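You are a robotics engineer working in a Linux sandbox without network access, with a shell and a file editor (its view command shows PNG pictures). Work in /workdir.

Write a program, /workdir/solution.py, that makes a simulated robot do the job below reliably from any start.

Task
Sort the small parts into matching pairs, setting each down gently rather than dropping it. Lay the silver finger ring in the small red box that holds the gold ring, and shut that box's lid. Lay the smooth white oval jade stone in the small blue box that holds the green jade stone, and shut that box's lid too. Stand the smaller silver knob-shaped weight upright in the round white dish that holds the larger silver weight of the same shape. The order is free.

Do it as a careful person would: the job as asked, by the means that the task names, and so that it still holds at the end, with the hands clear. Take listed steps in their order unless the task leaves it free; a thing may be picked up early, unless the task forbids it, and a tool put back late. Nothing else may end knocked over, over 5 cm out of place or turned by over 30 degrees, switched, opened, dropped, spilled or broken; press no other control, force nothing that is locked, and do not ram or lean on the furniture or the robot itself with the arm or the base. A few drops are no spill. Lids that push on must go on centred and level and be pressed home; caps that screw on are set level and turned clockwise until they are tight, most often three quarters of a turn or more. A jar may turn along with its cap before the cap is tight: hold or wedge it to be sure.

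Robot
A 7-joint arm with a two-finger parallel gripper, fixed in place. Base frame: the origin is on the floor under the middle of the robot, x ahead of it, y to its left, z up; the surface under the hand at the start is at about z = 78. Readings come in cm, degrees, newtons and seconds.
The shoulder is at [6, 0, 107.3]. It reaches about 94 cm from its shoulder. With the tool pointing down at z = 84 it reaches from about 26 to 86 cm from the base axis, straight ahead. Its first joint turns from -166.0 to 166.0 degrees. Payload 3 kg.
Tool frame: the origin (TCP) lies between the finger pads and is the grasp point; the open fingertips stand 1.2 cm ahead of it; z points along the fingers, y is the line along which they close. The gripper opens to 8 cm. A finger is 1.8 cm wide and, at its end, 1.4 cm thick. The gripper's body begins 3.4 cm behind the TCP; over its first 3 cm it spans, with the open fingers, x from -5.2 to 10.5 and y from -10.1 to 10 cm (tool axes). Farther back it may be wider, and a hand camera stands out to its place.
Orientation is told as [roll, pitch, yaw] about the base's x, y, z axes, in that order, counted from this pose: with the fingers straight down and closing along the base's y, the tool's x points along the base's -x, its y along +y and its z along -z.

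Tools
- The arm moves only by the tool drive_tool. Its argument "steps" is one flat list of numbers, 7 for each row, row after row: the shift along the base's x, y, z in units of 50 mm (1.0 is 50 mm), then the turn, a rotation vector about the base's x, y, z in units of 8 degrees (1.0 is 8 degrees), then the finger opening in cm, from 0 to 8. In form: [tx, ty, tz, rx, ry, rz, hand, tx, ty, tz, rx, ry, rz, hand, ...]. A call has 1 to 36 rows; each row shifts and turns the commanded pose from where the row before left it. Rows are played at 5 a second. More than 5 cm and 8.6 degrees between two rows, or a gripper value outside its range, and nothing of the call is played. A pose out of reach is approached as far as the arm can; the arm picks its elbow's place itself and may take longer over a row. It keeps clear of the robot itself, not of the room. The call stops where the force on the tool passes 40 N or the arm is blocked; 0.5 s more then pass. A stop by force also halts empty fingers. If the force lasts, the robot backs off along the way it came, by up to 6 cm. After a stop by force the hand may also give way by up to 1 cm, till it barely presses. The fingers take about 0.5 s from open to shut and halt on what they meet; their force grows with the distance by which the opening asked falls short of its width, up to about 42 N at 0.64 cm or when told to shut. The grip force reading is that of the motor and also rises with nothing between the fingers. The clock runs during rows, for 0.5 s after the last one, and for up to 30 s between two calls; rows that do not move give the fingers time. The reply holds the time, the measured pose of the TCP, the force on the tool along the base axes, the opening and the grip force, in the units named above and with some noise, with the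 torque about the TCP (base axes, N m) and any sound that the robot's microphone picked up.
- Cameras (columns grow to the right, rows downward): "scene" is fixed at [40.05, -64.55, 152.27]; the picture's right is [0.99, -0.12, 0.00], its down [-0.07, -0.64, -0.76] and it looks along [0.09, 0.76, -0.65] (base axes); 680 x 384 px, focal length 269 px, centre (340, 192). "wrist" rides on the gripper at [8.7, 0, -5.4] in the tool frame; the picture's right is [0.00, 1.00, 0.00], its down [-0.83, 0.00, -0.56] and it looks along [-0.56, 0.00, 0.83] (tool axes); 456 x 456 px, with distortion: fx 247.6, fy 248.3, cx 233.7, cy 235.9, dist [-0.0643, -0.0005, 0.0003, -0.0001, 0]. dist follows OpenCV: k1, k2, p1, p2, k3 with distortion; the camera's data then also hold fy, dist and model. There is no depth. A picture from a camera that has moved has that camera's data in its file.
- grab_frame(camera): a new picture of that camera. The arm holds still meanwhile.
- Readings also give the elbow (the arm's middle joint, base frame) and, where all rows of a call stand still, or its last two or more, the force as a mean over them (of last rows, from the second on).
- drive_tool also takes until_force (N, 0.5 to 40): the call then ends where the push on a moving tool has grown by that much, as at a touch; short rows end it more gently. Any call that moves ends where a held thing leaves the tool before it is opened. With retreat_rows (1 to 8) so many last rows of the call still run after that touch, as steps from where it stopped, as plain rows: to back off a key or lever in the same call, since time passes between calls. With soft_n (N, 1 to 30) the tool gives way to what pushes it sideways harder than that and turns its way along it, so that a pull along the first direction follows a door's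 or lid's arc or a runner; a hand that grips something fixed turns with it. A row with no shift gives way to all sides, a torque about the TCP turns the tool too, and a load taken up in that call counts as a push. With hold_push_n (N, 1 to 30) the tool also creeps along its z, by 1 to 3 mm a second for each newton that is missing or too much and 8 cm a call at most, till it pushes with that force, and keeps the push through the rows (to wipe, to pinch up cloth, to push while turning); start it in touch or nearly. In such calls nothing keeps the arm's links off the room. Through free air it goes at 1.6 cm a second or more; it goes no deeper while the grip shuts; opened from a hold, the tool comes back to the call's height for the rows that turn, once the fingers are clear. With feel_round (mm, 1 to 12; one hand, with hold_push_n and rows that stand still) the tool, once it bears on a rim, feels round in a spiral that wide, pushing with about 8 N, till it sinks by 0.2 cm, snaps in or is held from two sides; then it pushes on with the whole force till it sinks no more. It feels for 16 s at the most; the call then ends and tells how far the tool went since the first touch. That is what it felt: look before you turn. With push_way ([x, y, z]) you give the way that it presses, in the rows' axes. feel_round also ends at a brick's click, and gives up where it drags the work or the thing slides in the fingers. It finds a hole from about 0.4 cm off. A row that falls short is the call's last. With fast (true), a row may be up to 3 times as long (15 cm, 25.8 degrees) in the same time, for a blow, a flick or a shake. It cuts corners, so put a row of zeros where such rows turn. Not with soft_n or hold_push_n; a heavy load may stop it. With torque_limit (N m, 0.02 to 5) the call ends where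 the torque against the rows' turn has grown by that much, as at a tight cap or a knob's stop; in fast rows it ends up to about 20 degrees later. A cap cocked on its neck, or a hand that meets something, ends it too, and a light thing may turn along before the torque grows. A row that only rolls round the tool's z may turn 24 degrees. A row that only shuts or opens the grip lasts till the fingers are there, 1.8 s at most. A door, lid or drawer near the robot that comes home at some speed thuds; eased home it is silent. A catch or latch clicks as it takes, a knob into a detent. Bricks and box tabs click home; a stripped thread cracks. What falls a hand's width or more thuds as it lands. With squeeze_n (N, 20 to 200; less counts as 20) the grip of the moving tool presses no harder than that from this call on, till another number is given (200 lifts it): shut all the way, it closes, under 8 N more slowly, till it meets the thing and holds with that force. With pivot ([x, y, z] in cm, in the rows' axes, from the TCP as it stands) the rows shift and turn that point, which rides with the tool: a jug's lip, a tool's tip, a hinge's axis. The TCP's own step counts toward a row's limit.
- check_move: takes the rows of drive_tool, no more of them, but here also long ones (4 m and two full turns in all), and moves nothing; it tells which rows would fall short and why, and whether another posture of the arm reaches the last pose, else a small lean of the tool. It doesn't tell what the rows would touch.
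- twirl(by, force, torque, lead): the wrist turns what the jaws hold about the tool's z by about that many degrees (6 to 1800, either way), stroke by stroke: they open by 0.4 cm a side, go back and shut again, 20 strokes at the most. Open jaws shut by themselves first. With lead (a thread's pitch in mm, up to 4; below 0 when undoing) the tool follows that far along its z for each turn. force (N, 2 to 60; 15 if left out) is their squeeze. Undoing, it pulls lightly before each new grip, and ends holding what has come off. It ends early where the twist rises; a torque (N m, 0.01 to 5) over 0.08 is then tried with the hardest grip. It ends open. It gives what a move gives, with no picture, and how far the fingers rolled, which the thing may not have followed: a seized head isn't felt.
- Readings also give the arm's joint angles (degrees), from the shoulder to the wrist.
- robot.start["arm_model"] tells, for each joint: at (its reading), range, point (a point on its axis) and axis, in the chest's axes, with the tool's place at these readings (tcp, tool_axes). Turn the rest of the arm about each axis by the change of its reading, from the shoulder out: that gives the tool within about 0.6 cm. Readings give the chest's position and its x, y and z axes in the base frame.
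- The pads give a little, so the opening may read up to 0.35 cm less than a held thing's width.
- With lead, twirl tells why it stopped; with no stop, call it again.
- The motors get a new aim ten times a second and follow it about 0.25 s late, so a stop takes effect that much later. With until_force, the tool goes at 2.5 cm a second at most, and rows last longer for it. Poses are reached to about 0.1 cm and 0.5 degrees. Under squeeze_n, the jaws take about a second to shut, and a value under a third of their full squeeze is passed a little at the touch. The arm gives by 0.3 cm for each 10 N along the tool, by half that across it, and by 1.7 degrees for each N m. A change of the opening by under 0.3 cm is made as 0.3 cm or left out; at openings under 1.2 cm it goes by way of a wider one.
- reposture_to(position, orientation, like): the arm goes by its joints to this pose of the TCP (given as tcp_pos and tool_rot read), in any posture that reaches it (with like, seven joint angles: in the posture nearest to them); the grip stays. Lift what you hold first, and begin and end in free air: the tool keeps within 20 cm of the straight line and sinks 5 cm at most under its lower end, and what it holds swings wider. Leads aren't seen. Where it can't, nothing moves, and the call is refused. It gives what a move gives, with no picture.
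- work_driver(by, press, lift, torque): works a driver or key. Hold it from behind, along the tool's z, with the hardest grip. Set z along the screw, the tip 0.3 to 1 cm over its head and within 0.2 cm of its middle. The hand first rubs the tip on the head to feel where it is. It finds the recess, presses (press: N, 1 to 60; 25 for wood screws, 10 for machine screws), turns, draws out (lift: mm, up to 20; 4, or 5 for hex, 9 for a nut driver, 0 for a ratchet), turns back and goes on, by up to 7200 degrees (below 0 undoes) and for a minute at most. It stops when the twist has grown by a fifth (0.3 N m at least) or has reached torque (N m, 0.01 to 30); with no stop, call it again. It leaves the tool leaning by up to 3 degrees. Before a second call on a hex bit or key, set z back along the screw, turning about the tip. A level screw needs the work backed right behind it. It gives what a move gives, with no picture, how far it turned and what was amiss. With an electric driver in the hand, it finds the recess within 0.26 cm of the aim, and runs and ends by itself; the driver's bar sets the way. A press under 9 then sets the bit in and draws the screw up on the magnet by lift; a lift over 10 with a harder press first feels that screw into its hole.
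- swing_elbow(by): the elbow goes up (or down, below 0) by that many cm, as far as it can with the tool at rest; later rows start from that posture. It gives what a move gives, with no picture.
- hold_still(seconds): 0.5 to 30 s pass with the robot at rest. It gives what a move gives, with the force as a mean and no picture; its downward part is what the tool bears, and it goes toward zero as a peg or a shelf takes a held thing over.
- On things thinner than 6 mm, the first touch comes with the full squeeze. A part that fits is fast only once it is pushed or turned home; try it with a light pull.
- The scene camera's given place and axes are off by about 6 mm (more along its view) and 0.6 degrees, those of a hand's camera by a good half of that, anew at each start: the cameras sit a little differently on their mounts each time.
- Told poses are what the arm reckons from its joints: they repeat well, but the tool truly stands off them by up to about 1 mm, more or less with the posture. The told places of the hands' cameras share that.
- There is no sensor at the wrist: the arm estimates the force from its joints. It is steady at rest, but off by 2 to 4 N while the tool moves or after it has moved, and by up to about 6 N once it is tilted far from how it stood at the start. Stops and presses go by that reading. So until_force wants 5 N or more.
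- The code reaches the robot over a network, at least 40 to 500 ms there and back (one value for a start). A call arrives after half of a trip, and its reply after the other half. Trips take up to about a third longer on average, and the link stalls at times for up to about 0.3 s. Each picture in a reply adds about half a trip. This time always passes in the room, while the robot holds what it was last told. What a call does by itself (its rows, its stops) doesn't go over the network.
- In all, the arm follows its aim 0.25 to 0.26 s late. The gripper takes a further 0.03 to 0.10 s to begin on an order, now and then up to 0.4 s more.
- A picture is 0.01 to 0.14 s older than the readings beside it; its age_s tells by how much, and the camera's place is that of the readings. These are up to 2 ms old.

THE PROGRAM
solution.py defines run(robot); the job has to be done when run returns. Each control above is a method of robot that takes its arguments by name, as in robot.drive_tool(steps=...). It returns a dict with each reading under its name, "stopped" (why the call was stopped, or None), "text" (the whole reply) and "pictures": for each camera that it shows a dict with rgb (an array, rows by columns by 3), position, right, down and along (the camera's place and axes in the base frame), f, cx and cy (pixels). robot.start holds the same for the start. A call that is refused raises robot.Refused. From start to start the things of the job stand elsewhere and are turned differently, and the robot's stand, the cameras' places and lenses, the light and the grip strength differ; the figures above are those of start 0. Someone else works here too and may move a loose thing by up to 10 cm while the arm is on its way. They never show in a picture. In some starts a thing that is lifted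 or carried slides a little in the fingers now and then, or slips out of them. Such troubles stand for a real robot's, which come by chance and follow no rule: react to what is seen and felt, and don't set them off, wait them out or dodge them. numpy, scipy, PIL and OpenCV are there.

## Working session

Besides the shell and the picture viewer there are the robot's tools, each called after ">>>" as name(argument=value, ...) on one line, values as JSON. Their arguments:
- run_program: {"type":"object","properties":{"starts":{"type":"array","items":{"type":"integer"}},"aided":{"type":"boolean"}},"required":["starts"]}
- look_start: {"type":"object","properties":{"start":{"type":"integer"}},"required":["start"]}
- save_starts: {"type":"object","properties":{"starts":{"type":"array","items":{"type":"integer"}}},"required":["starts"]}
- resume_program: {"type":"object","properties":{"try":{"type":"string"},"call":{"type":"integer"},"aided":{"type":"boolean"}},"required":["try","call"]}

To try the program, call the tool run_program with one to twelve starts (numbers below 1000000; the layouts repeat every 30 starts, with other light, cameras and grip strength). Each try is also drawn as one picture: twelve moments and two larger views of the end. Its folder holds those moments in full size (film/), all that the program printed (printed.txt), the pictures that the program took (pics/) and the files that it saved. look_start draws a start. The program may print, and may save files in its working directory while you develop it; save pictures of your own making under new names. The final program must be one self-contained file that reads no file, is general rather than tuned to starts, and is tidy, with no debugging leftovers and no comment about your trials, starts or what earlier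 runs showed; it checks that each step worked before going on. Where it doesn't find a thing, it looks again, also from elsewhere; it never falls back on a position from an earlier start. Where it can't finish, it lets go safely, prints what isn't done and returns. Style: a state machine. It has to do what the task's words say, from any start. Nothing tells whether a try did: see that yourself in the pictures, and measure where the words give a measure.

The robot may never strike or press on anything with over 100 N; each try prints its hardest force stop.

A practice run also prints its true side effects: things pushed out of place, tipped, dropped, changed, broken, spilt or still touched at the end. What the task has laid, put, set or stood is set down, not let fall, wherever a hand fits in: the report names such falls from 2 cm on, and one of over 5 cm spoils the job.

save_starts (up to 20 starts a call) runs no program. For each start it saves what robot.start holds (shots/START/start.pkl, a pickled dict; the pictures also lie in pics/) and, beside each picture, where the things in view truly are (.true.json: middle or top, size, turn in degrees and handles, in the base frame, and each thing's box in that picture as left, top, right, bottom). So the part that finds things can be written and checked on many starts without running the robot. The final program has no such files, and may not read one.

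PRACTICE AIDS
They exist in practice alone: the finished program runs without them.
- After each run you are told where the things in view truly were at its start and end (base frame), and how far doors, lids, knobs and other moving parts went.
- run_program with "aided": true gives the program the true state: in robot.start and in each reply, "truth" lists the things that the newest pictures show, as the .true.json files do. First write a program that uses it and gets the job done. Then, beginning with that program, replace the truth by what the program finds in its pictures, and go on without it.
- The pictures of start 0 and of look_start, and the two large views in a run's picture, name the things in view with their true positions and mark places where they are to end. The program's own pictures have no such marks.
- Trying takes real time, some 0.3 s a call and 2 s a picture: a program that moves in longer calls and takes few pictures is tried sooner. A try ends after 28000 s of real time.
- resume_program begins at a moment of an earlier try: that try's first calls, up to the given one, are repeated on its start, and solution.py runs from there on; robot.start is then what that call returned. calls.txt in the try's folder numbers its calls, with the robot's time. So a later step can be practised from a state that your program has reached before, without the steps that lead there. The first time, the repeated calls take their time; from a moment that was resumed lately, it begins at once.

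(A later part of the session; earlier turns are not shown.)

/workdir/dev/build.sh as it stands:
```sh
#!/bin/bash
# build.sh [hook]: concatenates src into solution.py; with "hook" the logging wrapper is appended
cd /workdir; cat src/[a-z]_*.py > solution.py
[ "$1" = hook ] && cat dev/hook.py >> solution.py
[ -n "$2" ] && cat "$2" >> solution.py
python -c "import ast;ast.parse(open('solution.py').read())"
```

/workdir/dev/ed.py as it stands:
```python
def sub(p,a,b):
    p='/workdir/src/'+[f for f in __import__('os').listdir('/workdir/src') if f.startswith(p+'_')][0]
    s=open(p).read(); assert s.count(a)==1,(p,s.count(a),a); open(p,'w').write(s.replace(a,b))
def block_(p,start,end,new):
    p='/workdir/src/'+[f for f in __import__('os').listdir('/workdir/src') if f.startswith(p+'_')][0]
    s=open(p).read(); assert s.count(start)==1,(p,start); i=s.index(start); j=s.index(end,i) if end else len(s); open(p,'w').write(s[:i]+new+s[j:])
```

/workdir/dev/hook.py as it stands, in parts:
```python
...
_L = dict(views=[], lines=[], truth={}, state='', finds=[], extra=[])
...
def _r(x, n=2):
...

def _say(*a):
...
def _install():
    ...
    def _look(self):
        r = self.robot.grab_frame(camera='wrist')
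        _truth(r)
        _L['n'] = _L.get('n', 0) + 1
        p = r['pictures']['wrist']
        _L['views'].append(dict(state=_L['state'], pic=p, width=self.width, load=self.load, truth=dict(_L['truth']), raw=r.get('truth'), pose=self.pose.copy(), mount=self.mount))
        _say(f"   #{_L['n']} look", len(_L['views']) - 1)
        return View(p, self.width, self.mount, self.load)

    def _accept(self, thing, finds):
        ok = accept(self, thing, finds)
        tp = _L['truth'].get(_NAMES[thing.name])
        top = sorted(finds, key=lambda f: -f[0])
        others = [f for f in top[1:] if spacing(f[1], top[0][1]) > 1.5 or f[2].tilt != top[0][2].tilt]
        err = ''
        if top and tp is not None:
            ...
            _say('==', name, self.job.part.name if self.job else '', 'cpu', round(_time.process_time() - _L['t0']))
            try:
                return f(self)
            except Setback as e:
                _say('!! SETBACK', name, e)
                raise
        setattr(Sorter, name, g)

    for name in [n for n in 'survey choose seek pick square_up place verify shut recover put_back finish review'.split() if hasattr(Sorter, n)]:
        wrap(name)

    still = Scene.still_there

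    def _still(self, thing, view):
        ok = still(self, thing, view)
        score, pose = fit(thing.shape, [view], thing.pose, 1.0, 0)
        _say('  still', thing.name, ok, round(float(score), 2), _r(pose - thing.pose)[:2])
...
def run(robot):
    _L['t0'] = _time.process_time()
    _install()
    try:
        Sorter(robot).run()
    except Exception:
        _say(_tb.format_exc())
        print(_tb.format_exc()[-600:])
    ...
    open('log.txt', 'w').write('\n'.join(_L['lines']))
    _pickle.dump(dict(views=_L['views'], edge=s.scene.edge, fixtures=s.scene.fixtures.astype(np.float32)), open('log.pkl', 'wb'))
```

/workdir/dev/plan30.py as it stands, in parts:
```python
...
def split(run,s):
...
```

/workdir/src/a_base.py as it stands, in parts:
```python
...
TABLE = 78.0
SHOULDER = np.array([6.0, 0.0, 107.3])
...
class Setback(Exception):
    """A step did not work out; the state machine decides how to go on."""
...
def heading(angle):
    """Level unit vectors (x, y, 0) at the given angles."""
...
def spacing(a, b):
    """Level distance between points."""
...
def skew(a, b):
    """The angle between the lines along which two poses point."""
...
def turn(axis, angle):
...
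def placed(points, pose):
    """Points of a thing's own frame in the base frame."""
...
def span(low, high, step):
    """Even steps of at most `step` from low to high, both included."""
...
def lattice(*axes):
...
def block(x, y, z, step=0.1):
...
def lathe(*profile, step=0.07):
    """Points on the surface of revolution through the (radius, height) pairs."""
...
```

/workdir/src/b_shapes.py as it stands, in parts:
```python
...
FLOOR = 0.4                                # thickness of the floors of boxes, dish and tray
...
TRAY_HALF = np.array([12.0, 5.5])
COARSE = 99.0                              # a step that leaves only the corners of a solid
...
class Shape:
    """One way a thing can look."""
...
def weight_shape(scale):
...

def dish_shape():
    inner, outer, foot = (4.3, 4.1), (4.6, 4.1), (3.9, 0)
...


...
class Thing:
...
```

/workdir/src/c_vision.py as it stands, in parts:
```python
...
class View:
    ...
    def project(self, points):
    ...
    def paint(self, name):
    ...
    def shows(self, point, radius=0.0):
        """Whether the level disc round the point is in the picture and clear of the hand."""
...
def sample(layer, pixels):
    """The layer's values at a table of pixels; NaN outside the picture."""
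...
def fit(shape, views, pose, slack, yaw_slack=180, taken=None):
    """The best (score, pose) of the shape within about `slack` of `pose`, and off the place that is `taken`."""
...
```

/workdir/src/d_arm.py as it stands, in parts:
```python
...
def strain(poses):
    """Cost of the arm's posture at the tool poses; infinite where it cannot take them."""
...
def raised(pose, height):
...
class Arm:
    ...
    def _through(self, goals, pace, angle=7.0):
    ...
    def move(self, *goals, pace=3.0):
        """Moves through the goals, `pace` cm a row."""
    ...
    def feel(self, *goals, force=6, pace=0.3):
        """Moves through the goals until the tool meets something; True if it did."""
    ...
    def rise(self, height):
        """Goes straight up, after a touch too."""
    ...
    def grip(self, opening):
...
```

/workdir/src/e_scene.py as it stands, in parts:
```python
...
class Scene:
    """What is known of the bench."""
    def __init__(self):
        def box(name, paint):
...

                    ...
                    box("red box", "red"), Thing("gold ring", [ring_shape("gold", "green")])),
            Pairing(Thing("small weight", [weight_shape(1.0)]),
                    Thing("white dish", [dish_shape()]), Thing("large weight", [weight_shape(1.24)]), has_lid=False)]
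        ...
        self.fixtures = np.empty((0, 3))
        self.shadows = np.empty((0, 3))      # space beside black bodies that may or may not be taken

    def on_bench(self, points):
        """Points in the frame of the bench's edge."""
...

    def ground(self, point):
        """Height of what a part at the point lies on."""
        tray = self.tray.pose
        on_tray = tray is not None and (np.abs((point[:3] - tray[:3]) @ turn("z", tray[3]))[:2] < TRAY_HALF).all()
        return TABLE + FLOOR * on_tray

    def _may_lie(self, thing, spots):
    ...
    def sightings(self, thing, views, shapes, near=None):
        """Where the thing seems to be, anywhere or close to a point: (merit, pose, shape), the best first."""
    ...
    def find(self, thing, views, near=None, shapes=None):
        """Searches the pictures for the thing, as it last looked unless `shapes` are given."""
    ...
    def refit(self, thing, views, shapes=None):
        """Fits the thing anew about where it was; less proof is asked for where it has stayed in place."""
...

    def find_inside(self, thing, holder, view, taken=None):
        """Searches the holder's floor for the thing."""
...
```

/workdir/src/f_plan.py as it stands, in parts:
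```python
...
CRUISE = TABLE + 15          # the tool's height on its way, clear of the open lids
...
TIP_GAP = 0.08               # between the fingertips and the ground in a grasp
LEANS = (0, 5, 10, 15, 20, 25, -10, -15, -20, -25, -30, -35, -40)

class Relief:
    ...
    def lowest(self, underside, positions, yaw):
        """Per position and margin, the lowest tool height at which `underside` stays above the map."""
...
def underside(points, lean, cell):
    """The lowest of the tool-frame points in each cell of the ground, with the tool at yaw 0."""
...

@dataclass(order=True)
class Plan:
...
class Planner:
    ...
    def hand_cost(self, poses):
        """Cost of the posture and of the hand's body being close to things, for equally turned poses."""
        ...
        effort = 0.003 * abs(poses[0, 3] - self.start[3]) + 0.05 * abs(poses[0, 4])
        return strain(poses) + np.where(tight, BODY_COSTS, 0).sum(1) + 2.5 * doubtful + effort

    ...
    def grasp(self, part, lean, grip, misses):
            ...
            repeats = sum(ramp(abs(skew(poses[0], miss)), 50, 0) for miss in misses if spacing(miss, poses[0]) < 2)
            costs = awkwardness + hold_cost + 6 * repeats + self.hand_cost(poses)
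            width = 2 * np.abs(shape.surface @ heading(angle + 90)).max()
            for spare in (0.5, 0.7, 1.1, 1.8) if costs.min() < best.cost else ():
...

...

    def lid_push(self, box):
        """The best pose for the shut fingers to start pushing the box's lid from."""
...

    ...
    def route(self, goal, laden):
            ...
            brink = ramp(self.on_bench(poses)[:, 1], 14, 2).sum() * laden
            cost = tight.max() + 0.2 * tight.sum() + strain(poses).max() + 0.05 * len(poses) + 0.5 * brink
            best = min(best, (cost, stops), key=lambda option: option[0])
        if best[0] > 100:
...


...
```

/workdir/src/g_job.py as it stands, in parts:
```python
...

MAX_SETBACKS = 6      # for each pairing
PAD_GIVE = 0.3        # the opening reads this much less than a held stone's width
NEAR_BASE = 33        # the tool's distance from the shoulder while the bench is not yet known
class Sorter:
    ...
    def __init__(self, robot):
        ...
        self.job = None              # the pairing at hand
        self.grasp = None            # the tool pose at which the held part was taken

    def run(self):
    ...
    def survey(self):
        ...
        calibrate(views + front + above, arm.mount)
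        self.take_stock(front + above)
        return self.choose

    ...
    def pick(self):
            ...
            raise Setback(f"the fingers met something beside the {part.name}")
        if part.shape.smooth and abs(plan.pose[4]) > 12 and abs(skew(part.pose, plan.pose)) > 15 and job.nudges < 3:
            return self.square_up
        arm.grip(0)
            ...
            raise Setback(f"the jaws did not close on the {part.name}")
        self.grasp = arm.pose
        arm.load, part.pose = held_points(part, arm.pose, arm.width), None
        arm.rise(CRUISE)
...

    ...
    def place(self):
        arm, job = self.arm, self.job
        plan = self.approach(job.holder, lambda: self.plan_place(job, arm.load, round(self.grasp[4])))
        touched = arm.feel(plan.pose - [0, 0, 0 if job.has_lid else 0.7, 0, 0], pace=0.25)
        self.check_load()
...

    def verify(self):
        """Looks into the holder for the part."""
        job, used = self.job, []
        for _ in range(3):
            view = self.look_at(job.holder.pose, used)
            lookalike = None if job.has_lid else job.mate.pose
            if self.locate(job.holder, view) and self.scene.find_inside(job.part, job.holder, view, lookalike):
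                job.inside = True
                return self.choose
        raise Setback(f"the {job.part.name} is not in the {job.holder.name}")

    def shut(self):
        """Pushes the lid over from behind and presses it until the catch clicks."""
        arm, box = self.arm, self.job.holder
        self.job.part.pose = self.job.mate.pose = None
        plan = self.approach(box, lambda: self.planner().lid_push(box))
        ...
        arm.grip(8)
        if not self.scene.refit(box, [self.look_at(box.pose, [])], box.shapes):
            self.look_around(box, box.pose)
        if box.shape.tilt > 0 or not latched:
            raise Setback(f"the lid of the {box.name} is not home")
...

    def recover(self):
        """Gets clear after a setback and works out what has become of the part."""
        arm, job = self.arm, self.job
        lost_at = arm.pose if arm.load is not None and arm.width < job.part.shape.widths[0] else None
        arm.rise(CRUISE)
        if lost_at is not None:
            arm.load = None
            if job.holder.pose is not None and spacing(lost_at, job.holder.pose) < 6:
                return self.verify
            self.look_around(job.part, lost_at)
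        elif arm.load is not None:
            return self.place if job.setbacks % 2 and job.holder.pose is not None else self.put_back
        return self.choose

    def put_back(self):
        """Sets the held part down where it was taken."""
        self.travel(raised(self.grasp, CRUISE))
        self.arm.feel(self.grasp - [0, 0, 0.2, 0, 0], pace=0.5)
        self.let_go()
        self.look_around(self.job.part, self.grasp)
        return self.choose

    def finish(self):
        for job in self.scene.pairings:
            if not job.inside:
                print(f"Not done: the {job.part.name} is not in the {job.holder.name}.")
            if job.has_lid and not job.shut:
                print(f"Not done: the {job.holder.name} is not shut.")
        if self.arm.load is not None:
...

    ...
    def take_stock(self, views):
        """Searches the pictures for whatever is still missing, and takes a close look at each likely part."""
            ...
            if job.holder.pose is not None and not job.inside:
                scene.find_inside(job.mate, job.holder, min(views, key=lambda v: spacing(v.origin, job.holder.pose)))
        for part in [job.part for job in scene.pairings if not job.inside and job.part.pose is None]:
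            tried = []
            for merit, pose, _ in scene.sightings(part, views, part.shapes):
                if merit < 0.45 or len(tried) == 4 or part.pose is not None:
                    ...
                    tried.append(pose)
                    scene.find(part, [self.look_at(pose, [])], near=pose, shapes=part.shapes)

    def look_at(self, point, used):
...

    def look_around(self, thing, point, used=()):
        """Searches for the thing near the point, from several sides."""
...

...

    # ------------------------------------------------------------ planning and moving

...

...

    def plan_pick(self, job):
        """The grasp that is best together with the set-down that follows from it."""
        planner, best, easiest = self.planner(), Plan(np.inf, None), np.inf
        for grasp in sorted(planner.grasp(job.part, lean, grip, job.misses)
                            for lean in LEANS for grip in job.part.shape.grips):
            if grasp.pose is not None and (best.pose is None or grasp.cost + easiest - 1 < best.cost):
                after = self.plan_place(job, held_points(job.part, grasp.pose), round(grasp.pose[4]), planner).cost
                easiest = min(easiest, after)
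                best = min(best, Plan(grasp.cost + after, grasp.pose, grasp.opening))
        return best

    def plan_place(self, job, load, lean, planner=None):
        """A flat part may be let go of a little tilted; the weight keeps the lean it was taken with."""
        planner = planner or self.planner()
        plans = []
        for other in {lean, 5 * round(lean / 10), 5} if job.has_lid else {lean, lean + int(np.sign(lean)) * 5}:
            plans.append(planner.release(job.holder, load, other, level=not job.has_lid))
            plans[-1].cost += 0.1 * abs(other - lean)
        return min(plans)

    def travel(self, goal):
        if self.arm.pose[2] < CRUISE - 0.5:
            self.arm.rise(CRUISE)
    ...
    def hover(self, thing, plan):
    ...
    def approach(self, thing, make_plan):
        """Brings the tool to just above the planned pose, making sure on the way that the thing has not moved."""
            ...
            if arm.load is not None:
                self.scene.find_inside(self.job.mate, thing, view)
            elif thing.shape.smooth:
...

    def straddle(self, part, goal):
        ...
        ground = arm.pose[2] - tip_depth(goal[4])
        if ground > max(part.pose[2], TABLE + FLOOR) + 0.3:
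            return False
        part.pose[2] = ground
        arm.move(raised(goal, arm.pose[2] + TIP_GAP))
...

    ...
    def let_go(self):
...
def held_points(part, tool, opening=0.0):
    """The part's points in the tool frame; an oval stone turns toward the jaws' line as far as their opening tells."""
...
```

```bash
cd /workdir && python - <<'E'
exec(open('dev/ed.py').read())
sub('b','''def dish_shape():''','''def fallen_weight_shape():
    """The small weight on its side, with its knob toward +x."""
    def laid(*profile, step=COARSE):
        return lathe(*profile, step=step) @ turn("y", 90).T + [-1.5, 0, 0.89]

    knob, body = [(0.58, 3.22), (0.73, 3.12), (0.73, 2.9)], [(0.89, 2.2), (0.89, 0)]
    return Shape(laid(*knob, *body, step=0.07), [(laid(*body), "polished", 0.8), (laid(*knob), "polished", 0.6)],
                 radius=1.1, level=0.89, period=360, least=0.22, tilt=90, grips=[(0.89, 0, 0)], widths=(1.0, 2.2),
                 grip_turns=[(end + off, 0.2 * abs(off)) for end in (0, 180) for off in (-8, 0, 8)])


def dish_shape():''')
sub('e','Thing("small weight", [weight_shape(1.0)]),','Thing("small weight", [weight_shape(1.0), fallen_weight_shape()]),')
sub('e','''        self.shadows = np.empty((0, 3))      # space beside black bodies that may or may not be taken
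''','''        self.shadows = np.empty((0, 3))      # space beside black bodies that may or may not be taken
        self.bare = np.empty((0, 3))         # spots where a part could be set down
''')
sub('e','''    def ground(self, point):
        """Height of what a part at the point lies on."""
        tray = self.tray.pose
        on_tray = tray is not None and (np.abs((point[:3] - tray[:3]) @ turn("z", tray[3]))[:2] < TRAY_HALF).all()
        return TABLE + FLOOR * on_tray
''','''    def note_bare_spots(self, views):
        """Keeps the places that look blank in most pictures that show them."""
        spots = placed(lattice(span(-60, 60, 3), span(9, 33, 3), [0]), self.edge)
        patches = spots[:, None] + block((-3, 3), (-3, 3), (0, 0), 0.3)
        contrast = np.array([np.ptp(sample(view.paint("shade"), view.project(patches)), axis=1) for view in views])
        self.bare = spots[(contrast < 0.3).sum(0) > (contrast > 0.3).sum(0)]

    def ground(self, point):
        """Height of what a part at the point lies on."""
        tray = self.tray.pose
        on_tray = tray is not None and (np.abs((point[:3] - tray[:3]) @ turn("z", tray[3]))[:2] < TRAY_HALF).all()
        return TABLE + FLOOR * on_tray
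''')
block_('e','    def find_inside(',None,'''    def find_inside(self, thing, holder, view, shapes, taken=None):
        """Searches the holder's floor for the thing."""
        finds = []
        for shape in shapes:
            look = replace(shape, ground=holder.shape.paint or "any", tint=shape.tint * (thing not in self.parts))
            score, pose = fit(look, [view], holder.pose + [0, 0, FLOOR, 0], 2.3, taken=taken)
            finds.append((score / 0.18, pose, shape))
        return self._accept(thing, finds)


''')
sub('f','-30, -35, -40)','-30, -35, -40, -45)')
sub('f','''        return strain(poses) + np.where(tight''','''        awkward = np.maximum(strain(poses), np.minimum(strain(poses * [1, 1, 0, 1, 1] + [0, 0, CRUISE, 0, 0]), 4))
        return awkward + np.where(tight''')
sub('f','''            cost = tight.max() + 0.2 * tight.sum() + strain(poses).max() + 0.05 * len(poses) + 0.5 * brink
''','''            cost = tight.max() + 0.2 * tight.sum() + min(strain(poses).max(), 40) + 0.05 * len(poses) + 0.5 * brink
''')
sub('f','''    def lid_push(self''','''    def park(self, load, lean, spots):
        """The best pose for setting `load` down on one of the spots, with room round it for the next grasp."""
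        best, part = Plan(np.inf, None), underside(load, lean, 0.25)
        spots = spots[self.coarse.lowest(np.zeros((1, 3)), spots, 0)[:, -2] <= TABLE]
        crowding = (self.coarse.lowest(6 * heading(np.arange(0, 360, 30)), spots, 0) > TABLE + 1.5).sum(1)
        remoteness = 0.1 * np.abs(spacing(spots, SHOULDER) - 55) + 0.05 * spacing(spots, self.start)
        for yaw in np.arange(-300, 330, 15) if len(spots) else ():
            poses = np.tile([0, 0, TABLE - part[:, 2].min(), yaw, lean], (len(spots), 1))
            poses[:, :2] = spots[:, :2]
            total = self.hand_cost(poses) + crowding + remoteness
            best = min(best, Plan(total.min(), poses[total.argmin()]))
        return best

    def lid_push(self''')
sub('f','''            costs = awkwardness + hold_cost + 6 * repeats + self.hand_cost(poses)
''','''            costs = awkwardness + hold_cost + 6 * repeats + 3 * needs_squaring(part, poses[0]) + self.hand_cost(poses)
''')
sub('f','''@dataclass(order=True)''','''def needs_squaring(part, tool):
    """Whether the part lies so askew between strongly leaning pads that they would squeeze it out."""
    return part.shape.smooth and abs(tool[4]) > 17 and abs(skew(part.pose, tool)) > 17


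def righting(part, tool):
    """The change of the tool's lean that would bring the held part upright."""
    return part.shape.tilt * round(heading(part.pose[3]) @ heading(tool[3]))


@dataclass(order=True)''')

sub('g','MAX_SETBACKS = 6 ','MAX_SETBACKS = 8 ')
sub('g','''        self.grasp = None            # the tool pose at which the held part was taken
''','''        self.lean = 0                # of the tool when it took the held part ...
        self.righting = 0            # ... and the change of it that would bring that part upright
''')
sub('g','''        self.take_stock(front + above)
''','''        scene.note_bare_spots(front + above)
        self.take_stock(front + above)
''')
sub('g','''        if part.shape.smooth and abs(plan.pose[4]) > 12 and abs(skew(part.pose, plan.pose)) > 15 and job.nudges < 3:
''','''        if needs_squaring(part, plan.pose) and job.nudges < 3:
''')
sub('g','''        self.grasp = arm.pose
''','''        self.lean, self.righting = round(plan.pose[4]), righting(part, plan.pose)
''')
sub('g','''        plan = self.approach(job.holder, lambda: self.plan_place(job, arm.load, round(self.grasp[4])))
''','''        if self.righting or self.plan_place(job, arm.load, self.lean).pose is None:
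            return self.park
        plan = self.approach(job.holder, lambda: self.plan_place(job, arm.load, self.lean))
''')
block_('g','    def verify(self):','    def shut(self)','''    def verify(self):
        """Looks into the holder for the part, and round it if it is not there."""
        job, used = self.job, []
        for _ in range(3):
            view = self.look_at(job.holder.pose, used)
            lookalike = None if job.has_lid else job.mate.pose
            if self.locate(job.holder, view) and self.scene.find_inside(job.part, job.holder, view, job.part.shapes, lookalike):
                if job.part.shape.tilt:
                    raise Setback(f"the {job.part.name} has fallen over")
                job.inside = True
                return self.choose
        self.look_around(job.part, job.holder.pose)
        raise Setback(f"the {job.part.name} is not in the {job.holder.name}")

''')
block_('g','    def recover(self):','    def finish(self)','''    def recover(self):
        """Gets clear after a setback and works out what has become of the part."""
        arm, job = self.arm, self.job
        lost_at = arm.pose if arm.load is not None and arm.width < job.part.shape.widths[0] else None
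        if lost_at is not None:
            arm.load = None
        arm.rise(CRUISE)
        if arm.load is not None:
            return self.place if job.setbacks % 2 and job.holder.pose is not None else self.park
        if lost_at is not None and not self.look_around(job.part, lost_at) and job.holder.pose is not None:
            return self.verify
        return self.choose

    def park(self):
        """Sets the held part down where it is easy to take anew; a fallen weight is stood up on the way."""
        arm, part = self.arm, self.job.part
        plan = self.plan_park(arm.load, self.lean, self.righting)
        self.hover(part, plan)
        if arm.feel(raised(plan.pose, plan.pose[2] + 2), force=8, pace=0.5):
            self.scene.bare = self.scene.bare[spacing(self.scene.bare, plan.pose) > 5]
            raise Setback("the hand met something above the bench")
        arm.feel(raised(plan.pose, plan.pose[2] - 0.7), pace=0.25)
        self.let_go()
        self.job.setbacks += 1
        self.look_around(part, plan.pose)
        return self.choose

''')
sub('g','''        if not self.scene.refit(box, [self.look_at(box.pose, [])], box.shapes):
            self.look_around(box, box.pose)
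''','''        self.locate(box, self.look_at(box.pose, []), box.shapes)
''')
sub('g','''                scene.find_inside(job.mate, job.holder, min(views, key=lambda v: spacing(v.origin, job.holder.pose)))
''','''                nearest = min(views, key=lambda view: spacing(view.origin, job.holder.pose))
                scene.find_inside(job.mate, job.holder, nearest, job.mate.shapes)
''')
sub('g','''            tried = []
            for merit, pose, _ in scene.sightings(part, views, part.shapes):''','''            tried, shapes = [], part.shapes if part.shape else part.shapes[:1]
            for merit, pose, _ in scene.sightings(part, views, shapes):''')
sub('g','near=pose, shapes=part.shapes)','pose, shapes)')
block_('g','    def look_around(self','    # ------------------------------------------------------------ planning and','''    def look_around(self, thing, point):
        """Searches for the thing near the point, from several sides; True if it is found."""
        thing.pose, used = None, []
        likely = thing.shapes if thing in self.scene.parts else None
        return any(self.scene.find(thing, [self.look_at(point, used)], point, shapes)
                   for shapes in (likely, likely, thing.shapes))

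    def locate(self, thing, view, shapes=None):
        """Updates the thing's pose; False if the arm had to go and look for it."""
        if self.scene.refit(thing, [view], shapes):
            return True
        if not self.look_around(thing, thing.pose):
            raise Setback(f"the {thing.name} is gone")
        return False

''')
block_('g','    def plan_pick(self','    def plan_place(','''    def plan_pick(self, job):
        """The grasp that is best together with the set-down that follows from it."""
        planner, part, best, easiest = self.planner(), job.part, Plan(np.inf, None), np.inf
        for grasp in sorted(planner.grasp(part, lean, grip, job.misses) for lean in LEANS for grip in part.shape.grips):
            if grasp.pose is not None and (part.shape.tilt or easiest > DETOUR or grasp.cost + easiest - 1 < best.cost):
                load, lean = held_points(part, grasp.pose), round(grasp.pose[4])
                after = np.inf if part.shape.tilt else self.plan_place(job, load, lean, planner).cost
                if after == np.inf:
                    after = DETOUR + self.plan_park(load, lean, righting(part, grasp.pose), planner).cost
                easiest = min(easiest, after)
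                best = min(best, Plan(grasp.cost + after, grasp.pose, grasp.opening))
        return best

    def plan_park(self, load, lean, to_upright, planner=None):
        """A weight that is let go of up to 20 degrees short of upright settles on its foot."""
        planner, plans = planner or self.planner(), []
        for share, cost in ((0, DETOUR), (7 / 9, 2), (5 / 6, 0)) if to_upright else ((0, 0),):
            plans.append(planner.park(load, round(lean + share * to_upright), self.scene.bare))
            plans[-1].cost += cost
        return min(plans)

''')
sub('g','''PAD_GIVE = 0.3 ''','''DETOUR = 30           # the cost of setting a part down on the way and taking it anew
PAD_GIVE = 0.3 ''')
sub('g','self.scene.find_inside(self.job.mate, thing, view)','self.scene.find_inside(self.job.mate, thing, view, self.job.mate.shapes)')
sub('g','part.pose[2] = ground','part.pose[2] = min(ground, TABLE + FLOOR)')
sub('g','TABLE + FLOOR) + 0.3:','TABLE + FLOOR) + 0.35:')
E
sed -i "s/recover put_back finish/recover park finish/" dev/hook.py
python - <<'E'
s=open('/workdir/dev/hook.py').read()
s=s.replace('''        _say(f"   #{_L['n']} look", len(_L['views']) - 1)
''','''        _say(f"   #{_L['n']} look", len(_L['views']) - 1)
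        for t in r.get('truth') or []:
            if 'centre' in t and t['name'] in ('ring', 'test weight', 'jade stone'):
                c = (np.array(t['centre']) - self.pose[:3]) @ self.axes
                if self.load is not None and np.linalg.norm(c) < 3:
                    _say('  inhand', _r(c - (self.load.max(0) + self.load.min(0)) / 2), 'tilt', t.get('tilt'))
                elif t['name'] == 'test weight' and t.get('tilt', 0) > 10:
                    _say('  lying', t['centre'], t.get('yaw'), t.get('tilt'))
''')
s=s.replace("dict(views=_L['views'], edge=s.scene.edge,","dict(views=_L['views'], edge=s.scene.edge, bare=s.scene.bare,")
open('/workdir/dev/hook.py','w').write(s)
E
cat > dev/x3.py <<'E'


# experiment: lets each part fall once in mid-carry
_cruise, _dropped = Arm.cruise, set()


def _cruise_drop(self, *goals):
    s = _L['sorter']
    if self.load is not None and s.job.part.name not in _dropped and s.job.part.name in _DROP:
        _dropped.add(s.job.part.name)
        legs = self._through(goals, 2, 7)
        self.move(*legs[:max(1, int(len(legs) * np.random.default_rng(int(self.reading['t'] * 10)).uniform(0.15, 0.8)))], pace=2.1)
        self.grip(3.5)
        self.grip(0)
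        _say('  DROPPED at', _r(self.pose))
        raise Setback('test drop')
    return _cruise(self, *goals)


_DROP = ('small weight', 'white jade', 'silver ring')
Arm.cruise = _cruise_drop
E
dev/build.sh hook dev/x3.py
cat > dev/t34.py <<'E'
import sys; sys.path.insert(0,'dev')
from vw import *
# false/true scores of find_inside
K={'white jade':('jade','blue'),'silver ring':('ring','red'),'small weight':('weight','dish')}
res={}
for run in sorted(glob.glob('runs/'+sys.argv[1]+'*/log.pkl')):
    d=load(run.split('/')[1]); S=Scene()
    for job in S.pairings:
        a,h=K[job.part.name]; job.holder.shape=job.holder.shapes[0]
        for i,e in enumerate(d['views']):
            T=e['truth']; v=e['v']
            if h not in T or a not in T or e['state']=='shut' or not v.shows(T[h][:3],3) or spacing(v.origin,T[h])>13 or v.origin[2]<93: continue
            inside=spacing(T[a],T[h])<3.5 and T[a][2]<79.5
            if inside and e['state']!='verify': continue
            if not inside and spacing(T[a],T[h])<3.5: continue
            job.holder.pose=T[h]; out=[]
            S._accept=lambda t,f: out.extend(f)
            S.find_inside(job.part,job.holder,v,job.part.shapes,None if job.has_lid else T['big'])
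            res.setdefault((a,inside),[]).append(tuple(round(float(f[0]*.18),2) for f in out))
for k in sorted(res): print(k,sorted(res[k],key=max))
E
python dev/t34.py 025
```

```text
('jade', np.False_) [(0.06,), (0.06,), (0.06,), (0.06,), (0.06,), (0.06,), (0.06,), (0.07,), (0.07,), (0.07,), (0.07,), (0.07,), (0.07,), (0.07,), (0.07,), (0.07,), (0.07,), (0.08,), (0.08,), (0.08,)]
('jade', np.True_) [(0.41,), (0.42,), (0.48,), (0.48,), (0.55,)]
('ring', np.False_) [(0.05,), (0.05,), (0.05,), (0.06,), (0.07,), (0.07,), (0.07,), (0.08,), (0.09,)]
('ring', np.True_) [(0.02,), (0.29,), (0.3,), (0.36,), (0.37,), (0.43,), (0.49,)]
('weight', np.False_) [(0.03, 0.05), (0.04, 0.05), (0.05, 0.05), (0.02, 0.08), (0.02, 0.08), (0.05, 0.08), (0.02, 0.09), (0.06, 0.09), (0.06, 0.1), (0.03, 0.12), (0.09, 0.14), (0.04, 0.16), (0.19, 0.1), (0.08, 0.23)]
('weight', np.True_) [(0.26, 0.08), (0.29, 0.07), (0.31, 0.13), (0.33, 0.18), (0.33, 0.07), (0.4, 0.15)]
```

>>> run_program(starts=[61,62,65,66], aided=true)

```text
start 61: the program ran to its end; ended at 671 s after 263 calls; force stops 0; side effects: weight tipped; weight was dropped, not set down; picture: runs/026_start61/film.png
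truly, at the start (base frame, cm): ring middle [37.1, 44.2, 78.4], turned 150.0 degrees; stone box middle [2.0, 52.6, 79.3], turned -139.0 degrees; red box lid middle [5.5, 48.6, 84.5], turned to 105.0 degrees (shut 0.0, open 105.0); jade stone middle [20.4, 76.3, 78.9], turned 148.0 degrees; stone box middle [37.0, 54.0, 79.3], turned 0.0 degrees; blue box lid middle [37.0, 59.3, 84.5], turned to 105.0 degrees (shut 0.0, open 105.0); test weight middle [27.9, 42.5, 79.6], turned -53.0 degrees; gel dish top [55.0, 54.0, 78.4], turned 0.0 degrees; test weight middle [53.5, 54.0, 80.4], turned 0.0 degrees; desiccant dish middle [55.0, 54.0, 80.0], turned 0.0 degrees; jade stone middle [36.0, 54.0, 78.9], turned 0.0 degrees
truly, at the end (base frame, cm): stone box middle [2.1, 52.7, 79.3], turned -139.0 degrees; red box lid middle [1.8, 53.1, 81.4], turned to -0.0 degrees (shut 0.0, open 105.0); stone box middle [37.1, 54.1, 79.3], turned 0.0 degrees; blue box lid middle [37.1, 53.6, 81.4], turned to -0.0 degrees (shut 0.0, open 105.0); test weight middle [43.0, 54.6, 78.9], turned -127.0 degrees; gel dish top [55.0, 54.0, 78.4], turned 0.0 degrees; diamond tester middle [58.1, 70.5, 79.0], turned 0.0 degrees; diamond tester power button middle [53.0, 70.5, 80.1], slid to -0.0 (shut 0.0, open 0.2); test weight middle [53.5, 54.0, 80.4], turned 0.0 degrees; desiccant dish middle [55.0, 54.0, 80.0], turned 0.0 degrees; rubber stamp middle [72.5, 71.0, 81.9], turned -17.0 degrees; loupe middle [53.1, 77.3, 78.8], turned 12.0 degrees; reference mirror middle [45.0, 70.0, 79.0], turned 0.0 degrees; jade bangle middle [57.5, 83.0, 78.6], turned 0.0 degrees; turquoise stone middle [38.0, 71.2, 78.8], turned 101.0 degrees; ink pad middle [85.0, 71.8, 78.8], turned -90.0 degrees
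truly, parts that move: red box lid turns from 0 (shut) to 105 (open) degrees: 105 at the start, -0 to 105 on the way, -0 at the end; blue box lid turns from 0 (shut) to 105 (open) degrees: 105 at the start, -0 to 105 on the way, -0 at the end; focus knob turns from -90 (shut) to 180 (open) degrees: -0.8 at the start, -0.8 to -0.8 on the way, -0.8 at the end; microscope lamp switch turns from -12 (shut) to 12 (open) degrees: -12 at the start, -12 to -12 on the way, -12 at the end; diamond tester power button slides from 0 (shut) to 2 (open) mm: -0 at the start, -0 to -0 on the way, -0 at the end
place: test drop
place: test drop
place: test drop
verify: the small weight is not in the white dish
pick: there is no room for the hand at the small weight
pick: there is no room for the hand at the small weight
pick: there is no room for the hand at the small weight
pick: there is no room for the hand at the small weight
pick: there is no room for the hand at the small weight
pick: there is no room for the hand at the small weight
Not done: the small weight is not in the white dish.

start 62: the program ran to its end; ended at 646 s after 216 calls; force stops 0; side effects: weight tipped; weight was dropped, not set down; picture: runs/026_start62/film.png
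truly, at the start (base frame, cm): ring middle [12.1, 36.6, 78.4], turned -103.0 degrees; stone box middle [29.1, 56.0, 79.3], turned 159.0 degrees; red box lid middle [27.2, 51.0, 84.5], turned to 105.0 degrees (shut 0.0, open 105.0); jade stone middle [25.4, 71.3, 78.9], turned 148.0 degrees; stone box middle [42.0, 49.0, 79.3], turned 0.0 degrees; blue box lid middle [42.0, 54.3, 84.5], turned to 105.0 degrees (shut 0.0, open 105.0); test weight middle [27.0, 43.0, 79.6], turned -90.0 degrees; gel dish top [60.0, 49.0, 78.4], turned 0.0 degrees; jade stone middle [41.0, 49.0, 78.9], turned 0.0 degrees; ring middle [30.3, 55.8, 78.8], turned 159.0 degrees; test weight middle [58.5, 49.0, 80.4], turned 0.0 degrees; desiccant dish middle [60.0, 49.0, 80.0], turned 0.0 degrees; ruby stone middle [36.4, 65.6, 79.0], turned 54.0 degrees; amethyst stone middle [31.5, 65.9, 79.1], turned 7.0 degrees; turquoise stone middle [43.0, 66.2, 78.8], turned 101.0 degrees; reference mirror middle [50.0, 65.0, 79.0], turned 0.0 degrees
truly, at the end (base frame, cm): stone box middle [29.0, 56.1, 79.3], turned 159.0 degrees; red box lid middle [29.2, 56.6, 81.4], turned to -0.0 degrees (shut 0.0, open 105.0); stone box middle [42.5, 49.0, 79.3], turned 4.0 degrees; blue box lid middle [42.5, 48.5, 81.4], turned to -0.0 degrees (shut 0.0, open 105.0); test weight middle [37.3, 39.0, 78.9], turned 45.0 degrees; gel dish top [60.0, 49.0, 78.4], turned 0.0 degrees; ruby stone middle [36.5, 65.7, 79.0], turned 54.0 degrees; amethyst stone middle [34.2, 67.4, 79.1], turned -51.0 degrees; sorting tray middle [34.2, 68.6, 78.6], turned 0.0 degrees; citrine stone middle [30.7, 70.8, 79.0], turned -165.0 degrees; test ticket middle [17.0, 68.5, 78.0], turned 3.0 degrees; quartz stone middle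 [37.4, 70.8, 79.0], turned -118.0 degrees; turquoise stone middle [43.1, 66.2, 78.8], turned 101.0 degrees; sapphire stone middle [42.6, 71.3, 78.9], turned -71.0 degrees; reference mirror middle [50.0, 65.0, 79.0], turned 0.0 degrees; test weight middle [58.5, 49.0, 80.4], turned 0.0 degrees
truly, parts that move: red box lid turns from 0 (shut) to 105 (open) degrees: 105 at the start, -0 to 105 on the way, -0 at the end; blue box lid turns from 0 (shut) to 105 (open) degrees: 105 at the start, -0 to 105 on the way, -0 at the end; focus knob turns from -90 (shut) to 180 (open) degrees: -0.8 at the start, -0.8 to -0.8 on the way, -0.8 at the end; microscope head slides from -6 (shut) to 12 (open) mm: -0 at the start, -0 to -0 on the way, -0 at the end; microscope lamp switch turns from -12 (shut) to 12 (open) degrees: -12 at the start, -12 to -12 on the way, -12 at the end; cabinet plus button slides from 0 (shut) to 2 (open) mm: -0 at the start, -0 to -0 on the way, -0 at the end; cabinet minus button slides from 0 (shut) to 2 (open) mm: -0 at the start, -0 to -0 on the way, -0 at the end; diamond tester power button slides from 0 (shut) to 2 (open) mm: -0 at the start, -0 to -0 on the way, -0 at the end
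place: test drop
place: test drop
place: test drop

start 65: the program ran to its end; ended at 509 s after 186 calls; force stops 0; side effects: weight tipped; weight was dropped, not set down; ring was dropped, not set down; picture: runs/026_start65/film.png
truly, at the start (base frame, cm): ring middle [10.7, 42.1, 78.4], turned 138.0 degrees; stone box middle [16.3, 56.8, 79.3], turned 157.0 degrees; red box lid middle [14.2, 51.9, 84.5], turned to 105.0 degrees (shut 0.0, open 105.0); jade stone middle [25.4, 76.3, 78.9], turned 148.0 degrees; stone box middle [42.0, 54.0, 79.3], turned 0.0 degrees; blue box lid middle [42.0, 59.3, 84.5], turned to 105.0 degrees (shut 0.0, open 105.0); test weight middle [68.2, 55.5, 79.6], turned -40.0 degrees; gel dish top [60.0, 54.0, 78.4], turned 0.0 degrees; zoom knob middle [-9.9, 65.9, 111.9], turned to 0.0 degrees (shut 0.0, open 180.0); ring middle [17.5, 56.5, 78.8], turned 157.0 degrees; focus knob middle [-14.8, 63.5, 97.7], turned to -0.8 degrees (shut -90.0, open 180.0); microscope head middle [-16.1, 70.2, 112.2], slid to -0.0 (shut -0.6, open 1.2); test ticket middle [17.0, 73.5, 78.0], turned 3.0 degrees; microscope lamp switch middle [-7.8, 59.4, 81.5], turned to -12.0 degrees (shut -12.0, open 12.0); amethyst stone middle [31.5, 70.9, 79.1], turned 7.0 degrees; jade stone middle [41.0, 54.0, 78.9], turned 0.0 degrees
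truly, at the end (base frame, cm): stone box middle [16.4, 56.9, 79.3], turned 156.0 degrees; red box lid middle [16.6, 57.4, 81.4], turned to -0.0 degrees (shut 0.0, open 105.0); stone box middle [42.1, 54.1, 79.3], turned 0.0 degrees; blue box lid middle [42.1, 53.6, 81.4], turned to 0.0 degrees (shut 0.0, open 105.0); test weight middle [73.7, 58.0, 78.9], turned -19.0 degrees; gel dish top [60.0, 54.0, 78.4], turned 0.0 degrees; test weight middle [58.4, 54.0, 80.4], turned 0.0 degrees; desiccant dish middle [60.0, 54.0, 80.0], turned 0.0 degrees; diamond tester middle [63.1, 70.5, 79.0], turned 0.0 degrees; diamond tester power button middle [58.0, 70.5, 80.1], slid to -0.0 (shut 0.0, open 0.2); rubber stamp middle [77.5, 71.0, 81.9], turned -17.0 degrees; reference mirror middle [50.0, 70.0, 79.0], turned 0.0 degrees; loupe middle [58.1, 77.3, 78.8], turned 12.0 degrees; turquoise stone middle [43.0, 71.2, 78.8], turned 101.0 degrees; ink pad middle [90.0, 71.8, 78.8], turned -90.0 degrees; jade bangle middle [62.5, 83.0, 78.6], turned 0.0 degrees
truly, parts that move: red box lid turns from 0 (shut) to 105 (open) degrees: 105 at the start, -0 to 105 on the way, -0 at the end; blue box lid turns from 0 (shut) to 105 (open) degrees: 105 at the start, 0 to 105 on the way, 0 at the end; zoom knob turns from 0 (shut) to 180 (open) degrees: 0 at the start, 0 to 0 on the way, 0 at the end; focus knob turns from -90 (shut) to 180 (open) degrees: -0.8 at the start, -0.8 to -0.8 on the way, -0.8 at the end; microscope head slides from -6 (shut) to 12 (open) mm: -0 at the start, -0 to -0 on the way, -0 at the end; microscope lamp switch turns from -12 (shut) to 12 (open) degrees: -12 at the start, -12 to -12 on the way, -12 at the end; cabinet plus button slides from 0 (shut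) to 2 (open) mm: -0 at the start, -0 to -0 on the way, -0 at the end; cabinet minus button slides from 0 (shut) to 2 (open) mm: -0 at the start, -0 to -0 on the way, -0 at the end
place: test drop
place: test drop
place: test drop
pick: there is no room for the hand at the small weight
pick: there is no room for the hand at the small weight
pick: there is no room for the hand at the small weight
pick: there is no room for the hand at the small weight
pick: there is no room for the hand at the small weight
pick: there is no room for the hand at the small weight
pick: there is no room for the hand at the small weight
Not done: the small weight is not in the white dish.

start 66: the program ran to its end; ended at 439 s after 167 calls; force stops 0; side effects: stone was pushed out of place; ring was dropped, not set down; picture: runs/026_start66/film.png
truly, at the start (base frame, cm): stone box middle [22.2, 50.9, 79.3], turned -69.0 degrees; red box lid middle [27.1, 52.8, 84.5], turned to 105.0 degrees (shut 0.0, open 105.0); jade stone middle [30.4, 71.3, 78.9], turned 148.0 degrees; stone box middle [47.0, 49.0, 79.3], turned 0.0 degrees; blue box lid middle [47.0, 54.3, 84.5], turned to 105.0 degrees (shut 0.0, open 105.0); test weight middle [60.9, 60.8, 79.6], turned -73.0 degrees; gel dish top [65.0, 49.0, 78.4], turned 0.0 degrees
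truly, at the end (base frame, cm): stone box middle [22.2, 51.0, 79.3], turned -68.0 degrees; red box lid middle [21.7, 50.8, 81.4], turned to -0.0 degrees (shut 0.0, open 105.0); test weight middle [60.9, 60.8, 79.6], turned -73.0 degrees; diamond tester power button middle [63.0, 65.5, 80.1], slid to -0.0 (shut 0.0, open 0.2); loupe middle [63.1, 72.3, 78.8], turned 12.0 degrees; diamond tester middle [68.1, 65.5, 79.0], turned 0.0 degrees; reference mirror middle [55.0, 65.0, 79.0], turned 0.0 degrees; jade bangle middle [67.5, 78.0, 78.6], turned 0.0 degrees; jade bangle middle [58.0, 80.2, 78.6], turned 0.0 degrees; lid middle [58.0, 91.0, 87.4], turned 0.0 degrees; sapphire stone middle [47.5, 71.3, 78.9], turned -71.0 degrees; turquoise stone middle [48.0, 66.2, 78.8], turned 101.0 degrees; crumpled tissue middle [46.7, 79.1, 78.8]; silica gel jar middle [58.0, 91.0, 82.9], turned 0.0 degrees; quartz stone middle [43.7, 72.6, 79.0], turned -101.0 degrees; tare button middle [47.5, 86.5, 82.4], slid to -0.0 (shut 0.0, open 0.2)
truly, parts that move: red box lid turns from 0 (shut) to 105 (open) degrees: 105 at the start, -0 to 105 on the way, -0 at the end; blue box lid turns from 0 (shut) to 105 (open) degrees: 105 at the start, -0 to 105 on the way, -0 at the end; zoom knob turns from 0 (shut) to 180 (open) degrees: 0 at the start, 0 to 0 on the way, 0 at the end; focus knob turns from -90 (shut) to 180 (open) degrees: -0.8 at the start, -0.8 to -0.8 on the way, -0.8 at the end; microscope head slides from -6 (shut) to 12 (open) mm: -0 at the start, -0 to -0 on the way, -0 at the end; microscope lamp switch turns from -12 (shut) to 12 (open) degrees: -12 at the start, -12 to -12 on the way, -12 at the end; cabinet plus button slides from 0 (shut) to 2 (open) mm: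 -0 at the start, -0 to -0 on the way, -0 at the end; cabinet minus button slides from 0 (shut) to 2 (open) mm: -0 at the start, -0 to -0 on the way, -0 at the end
place: test drop
place: test drop
pick: there is no room for the hand at the small weight
pick: there is no room for the hand at the small weight
pick: there is no room for the hand at the small weight
pick: there is no room for the hand at the small weight
pick: there is no room for the hand at the small weight
pick: there is no room for the hand at the small weight
pick: there is no room for the hand at the small weight
pick: there is no room for the hand at the small weight
Not done: the small weight is not in the white dish.
```

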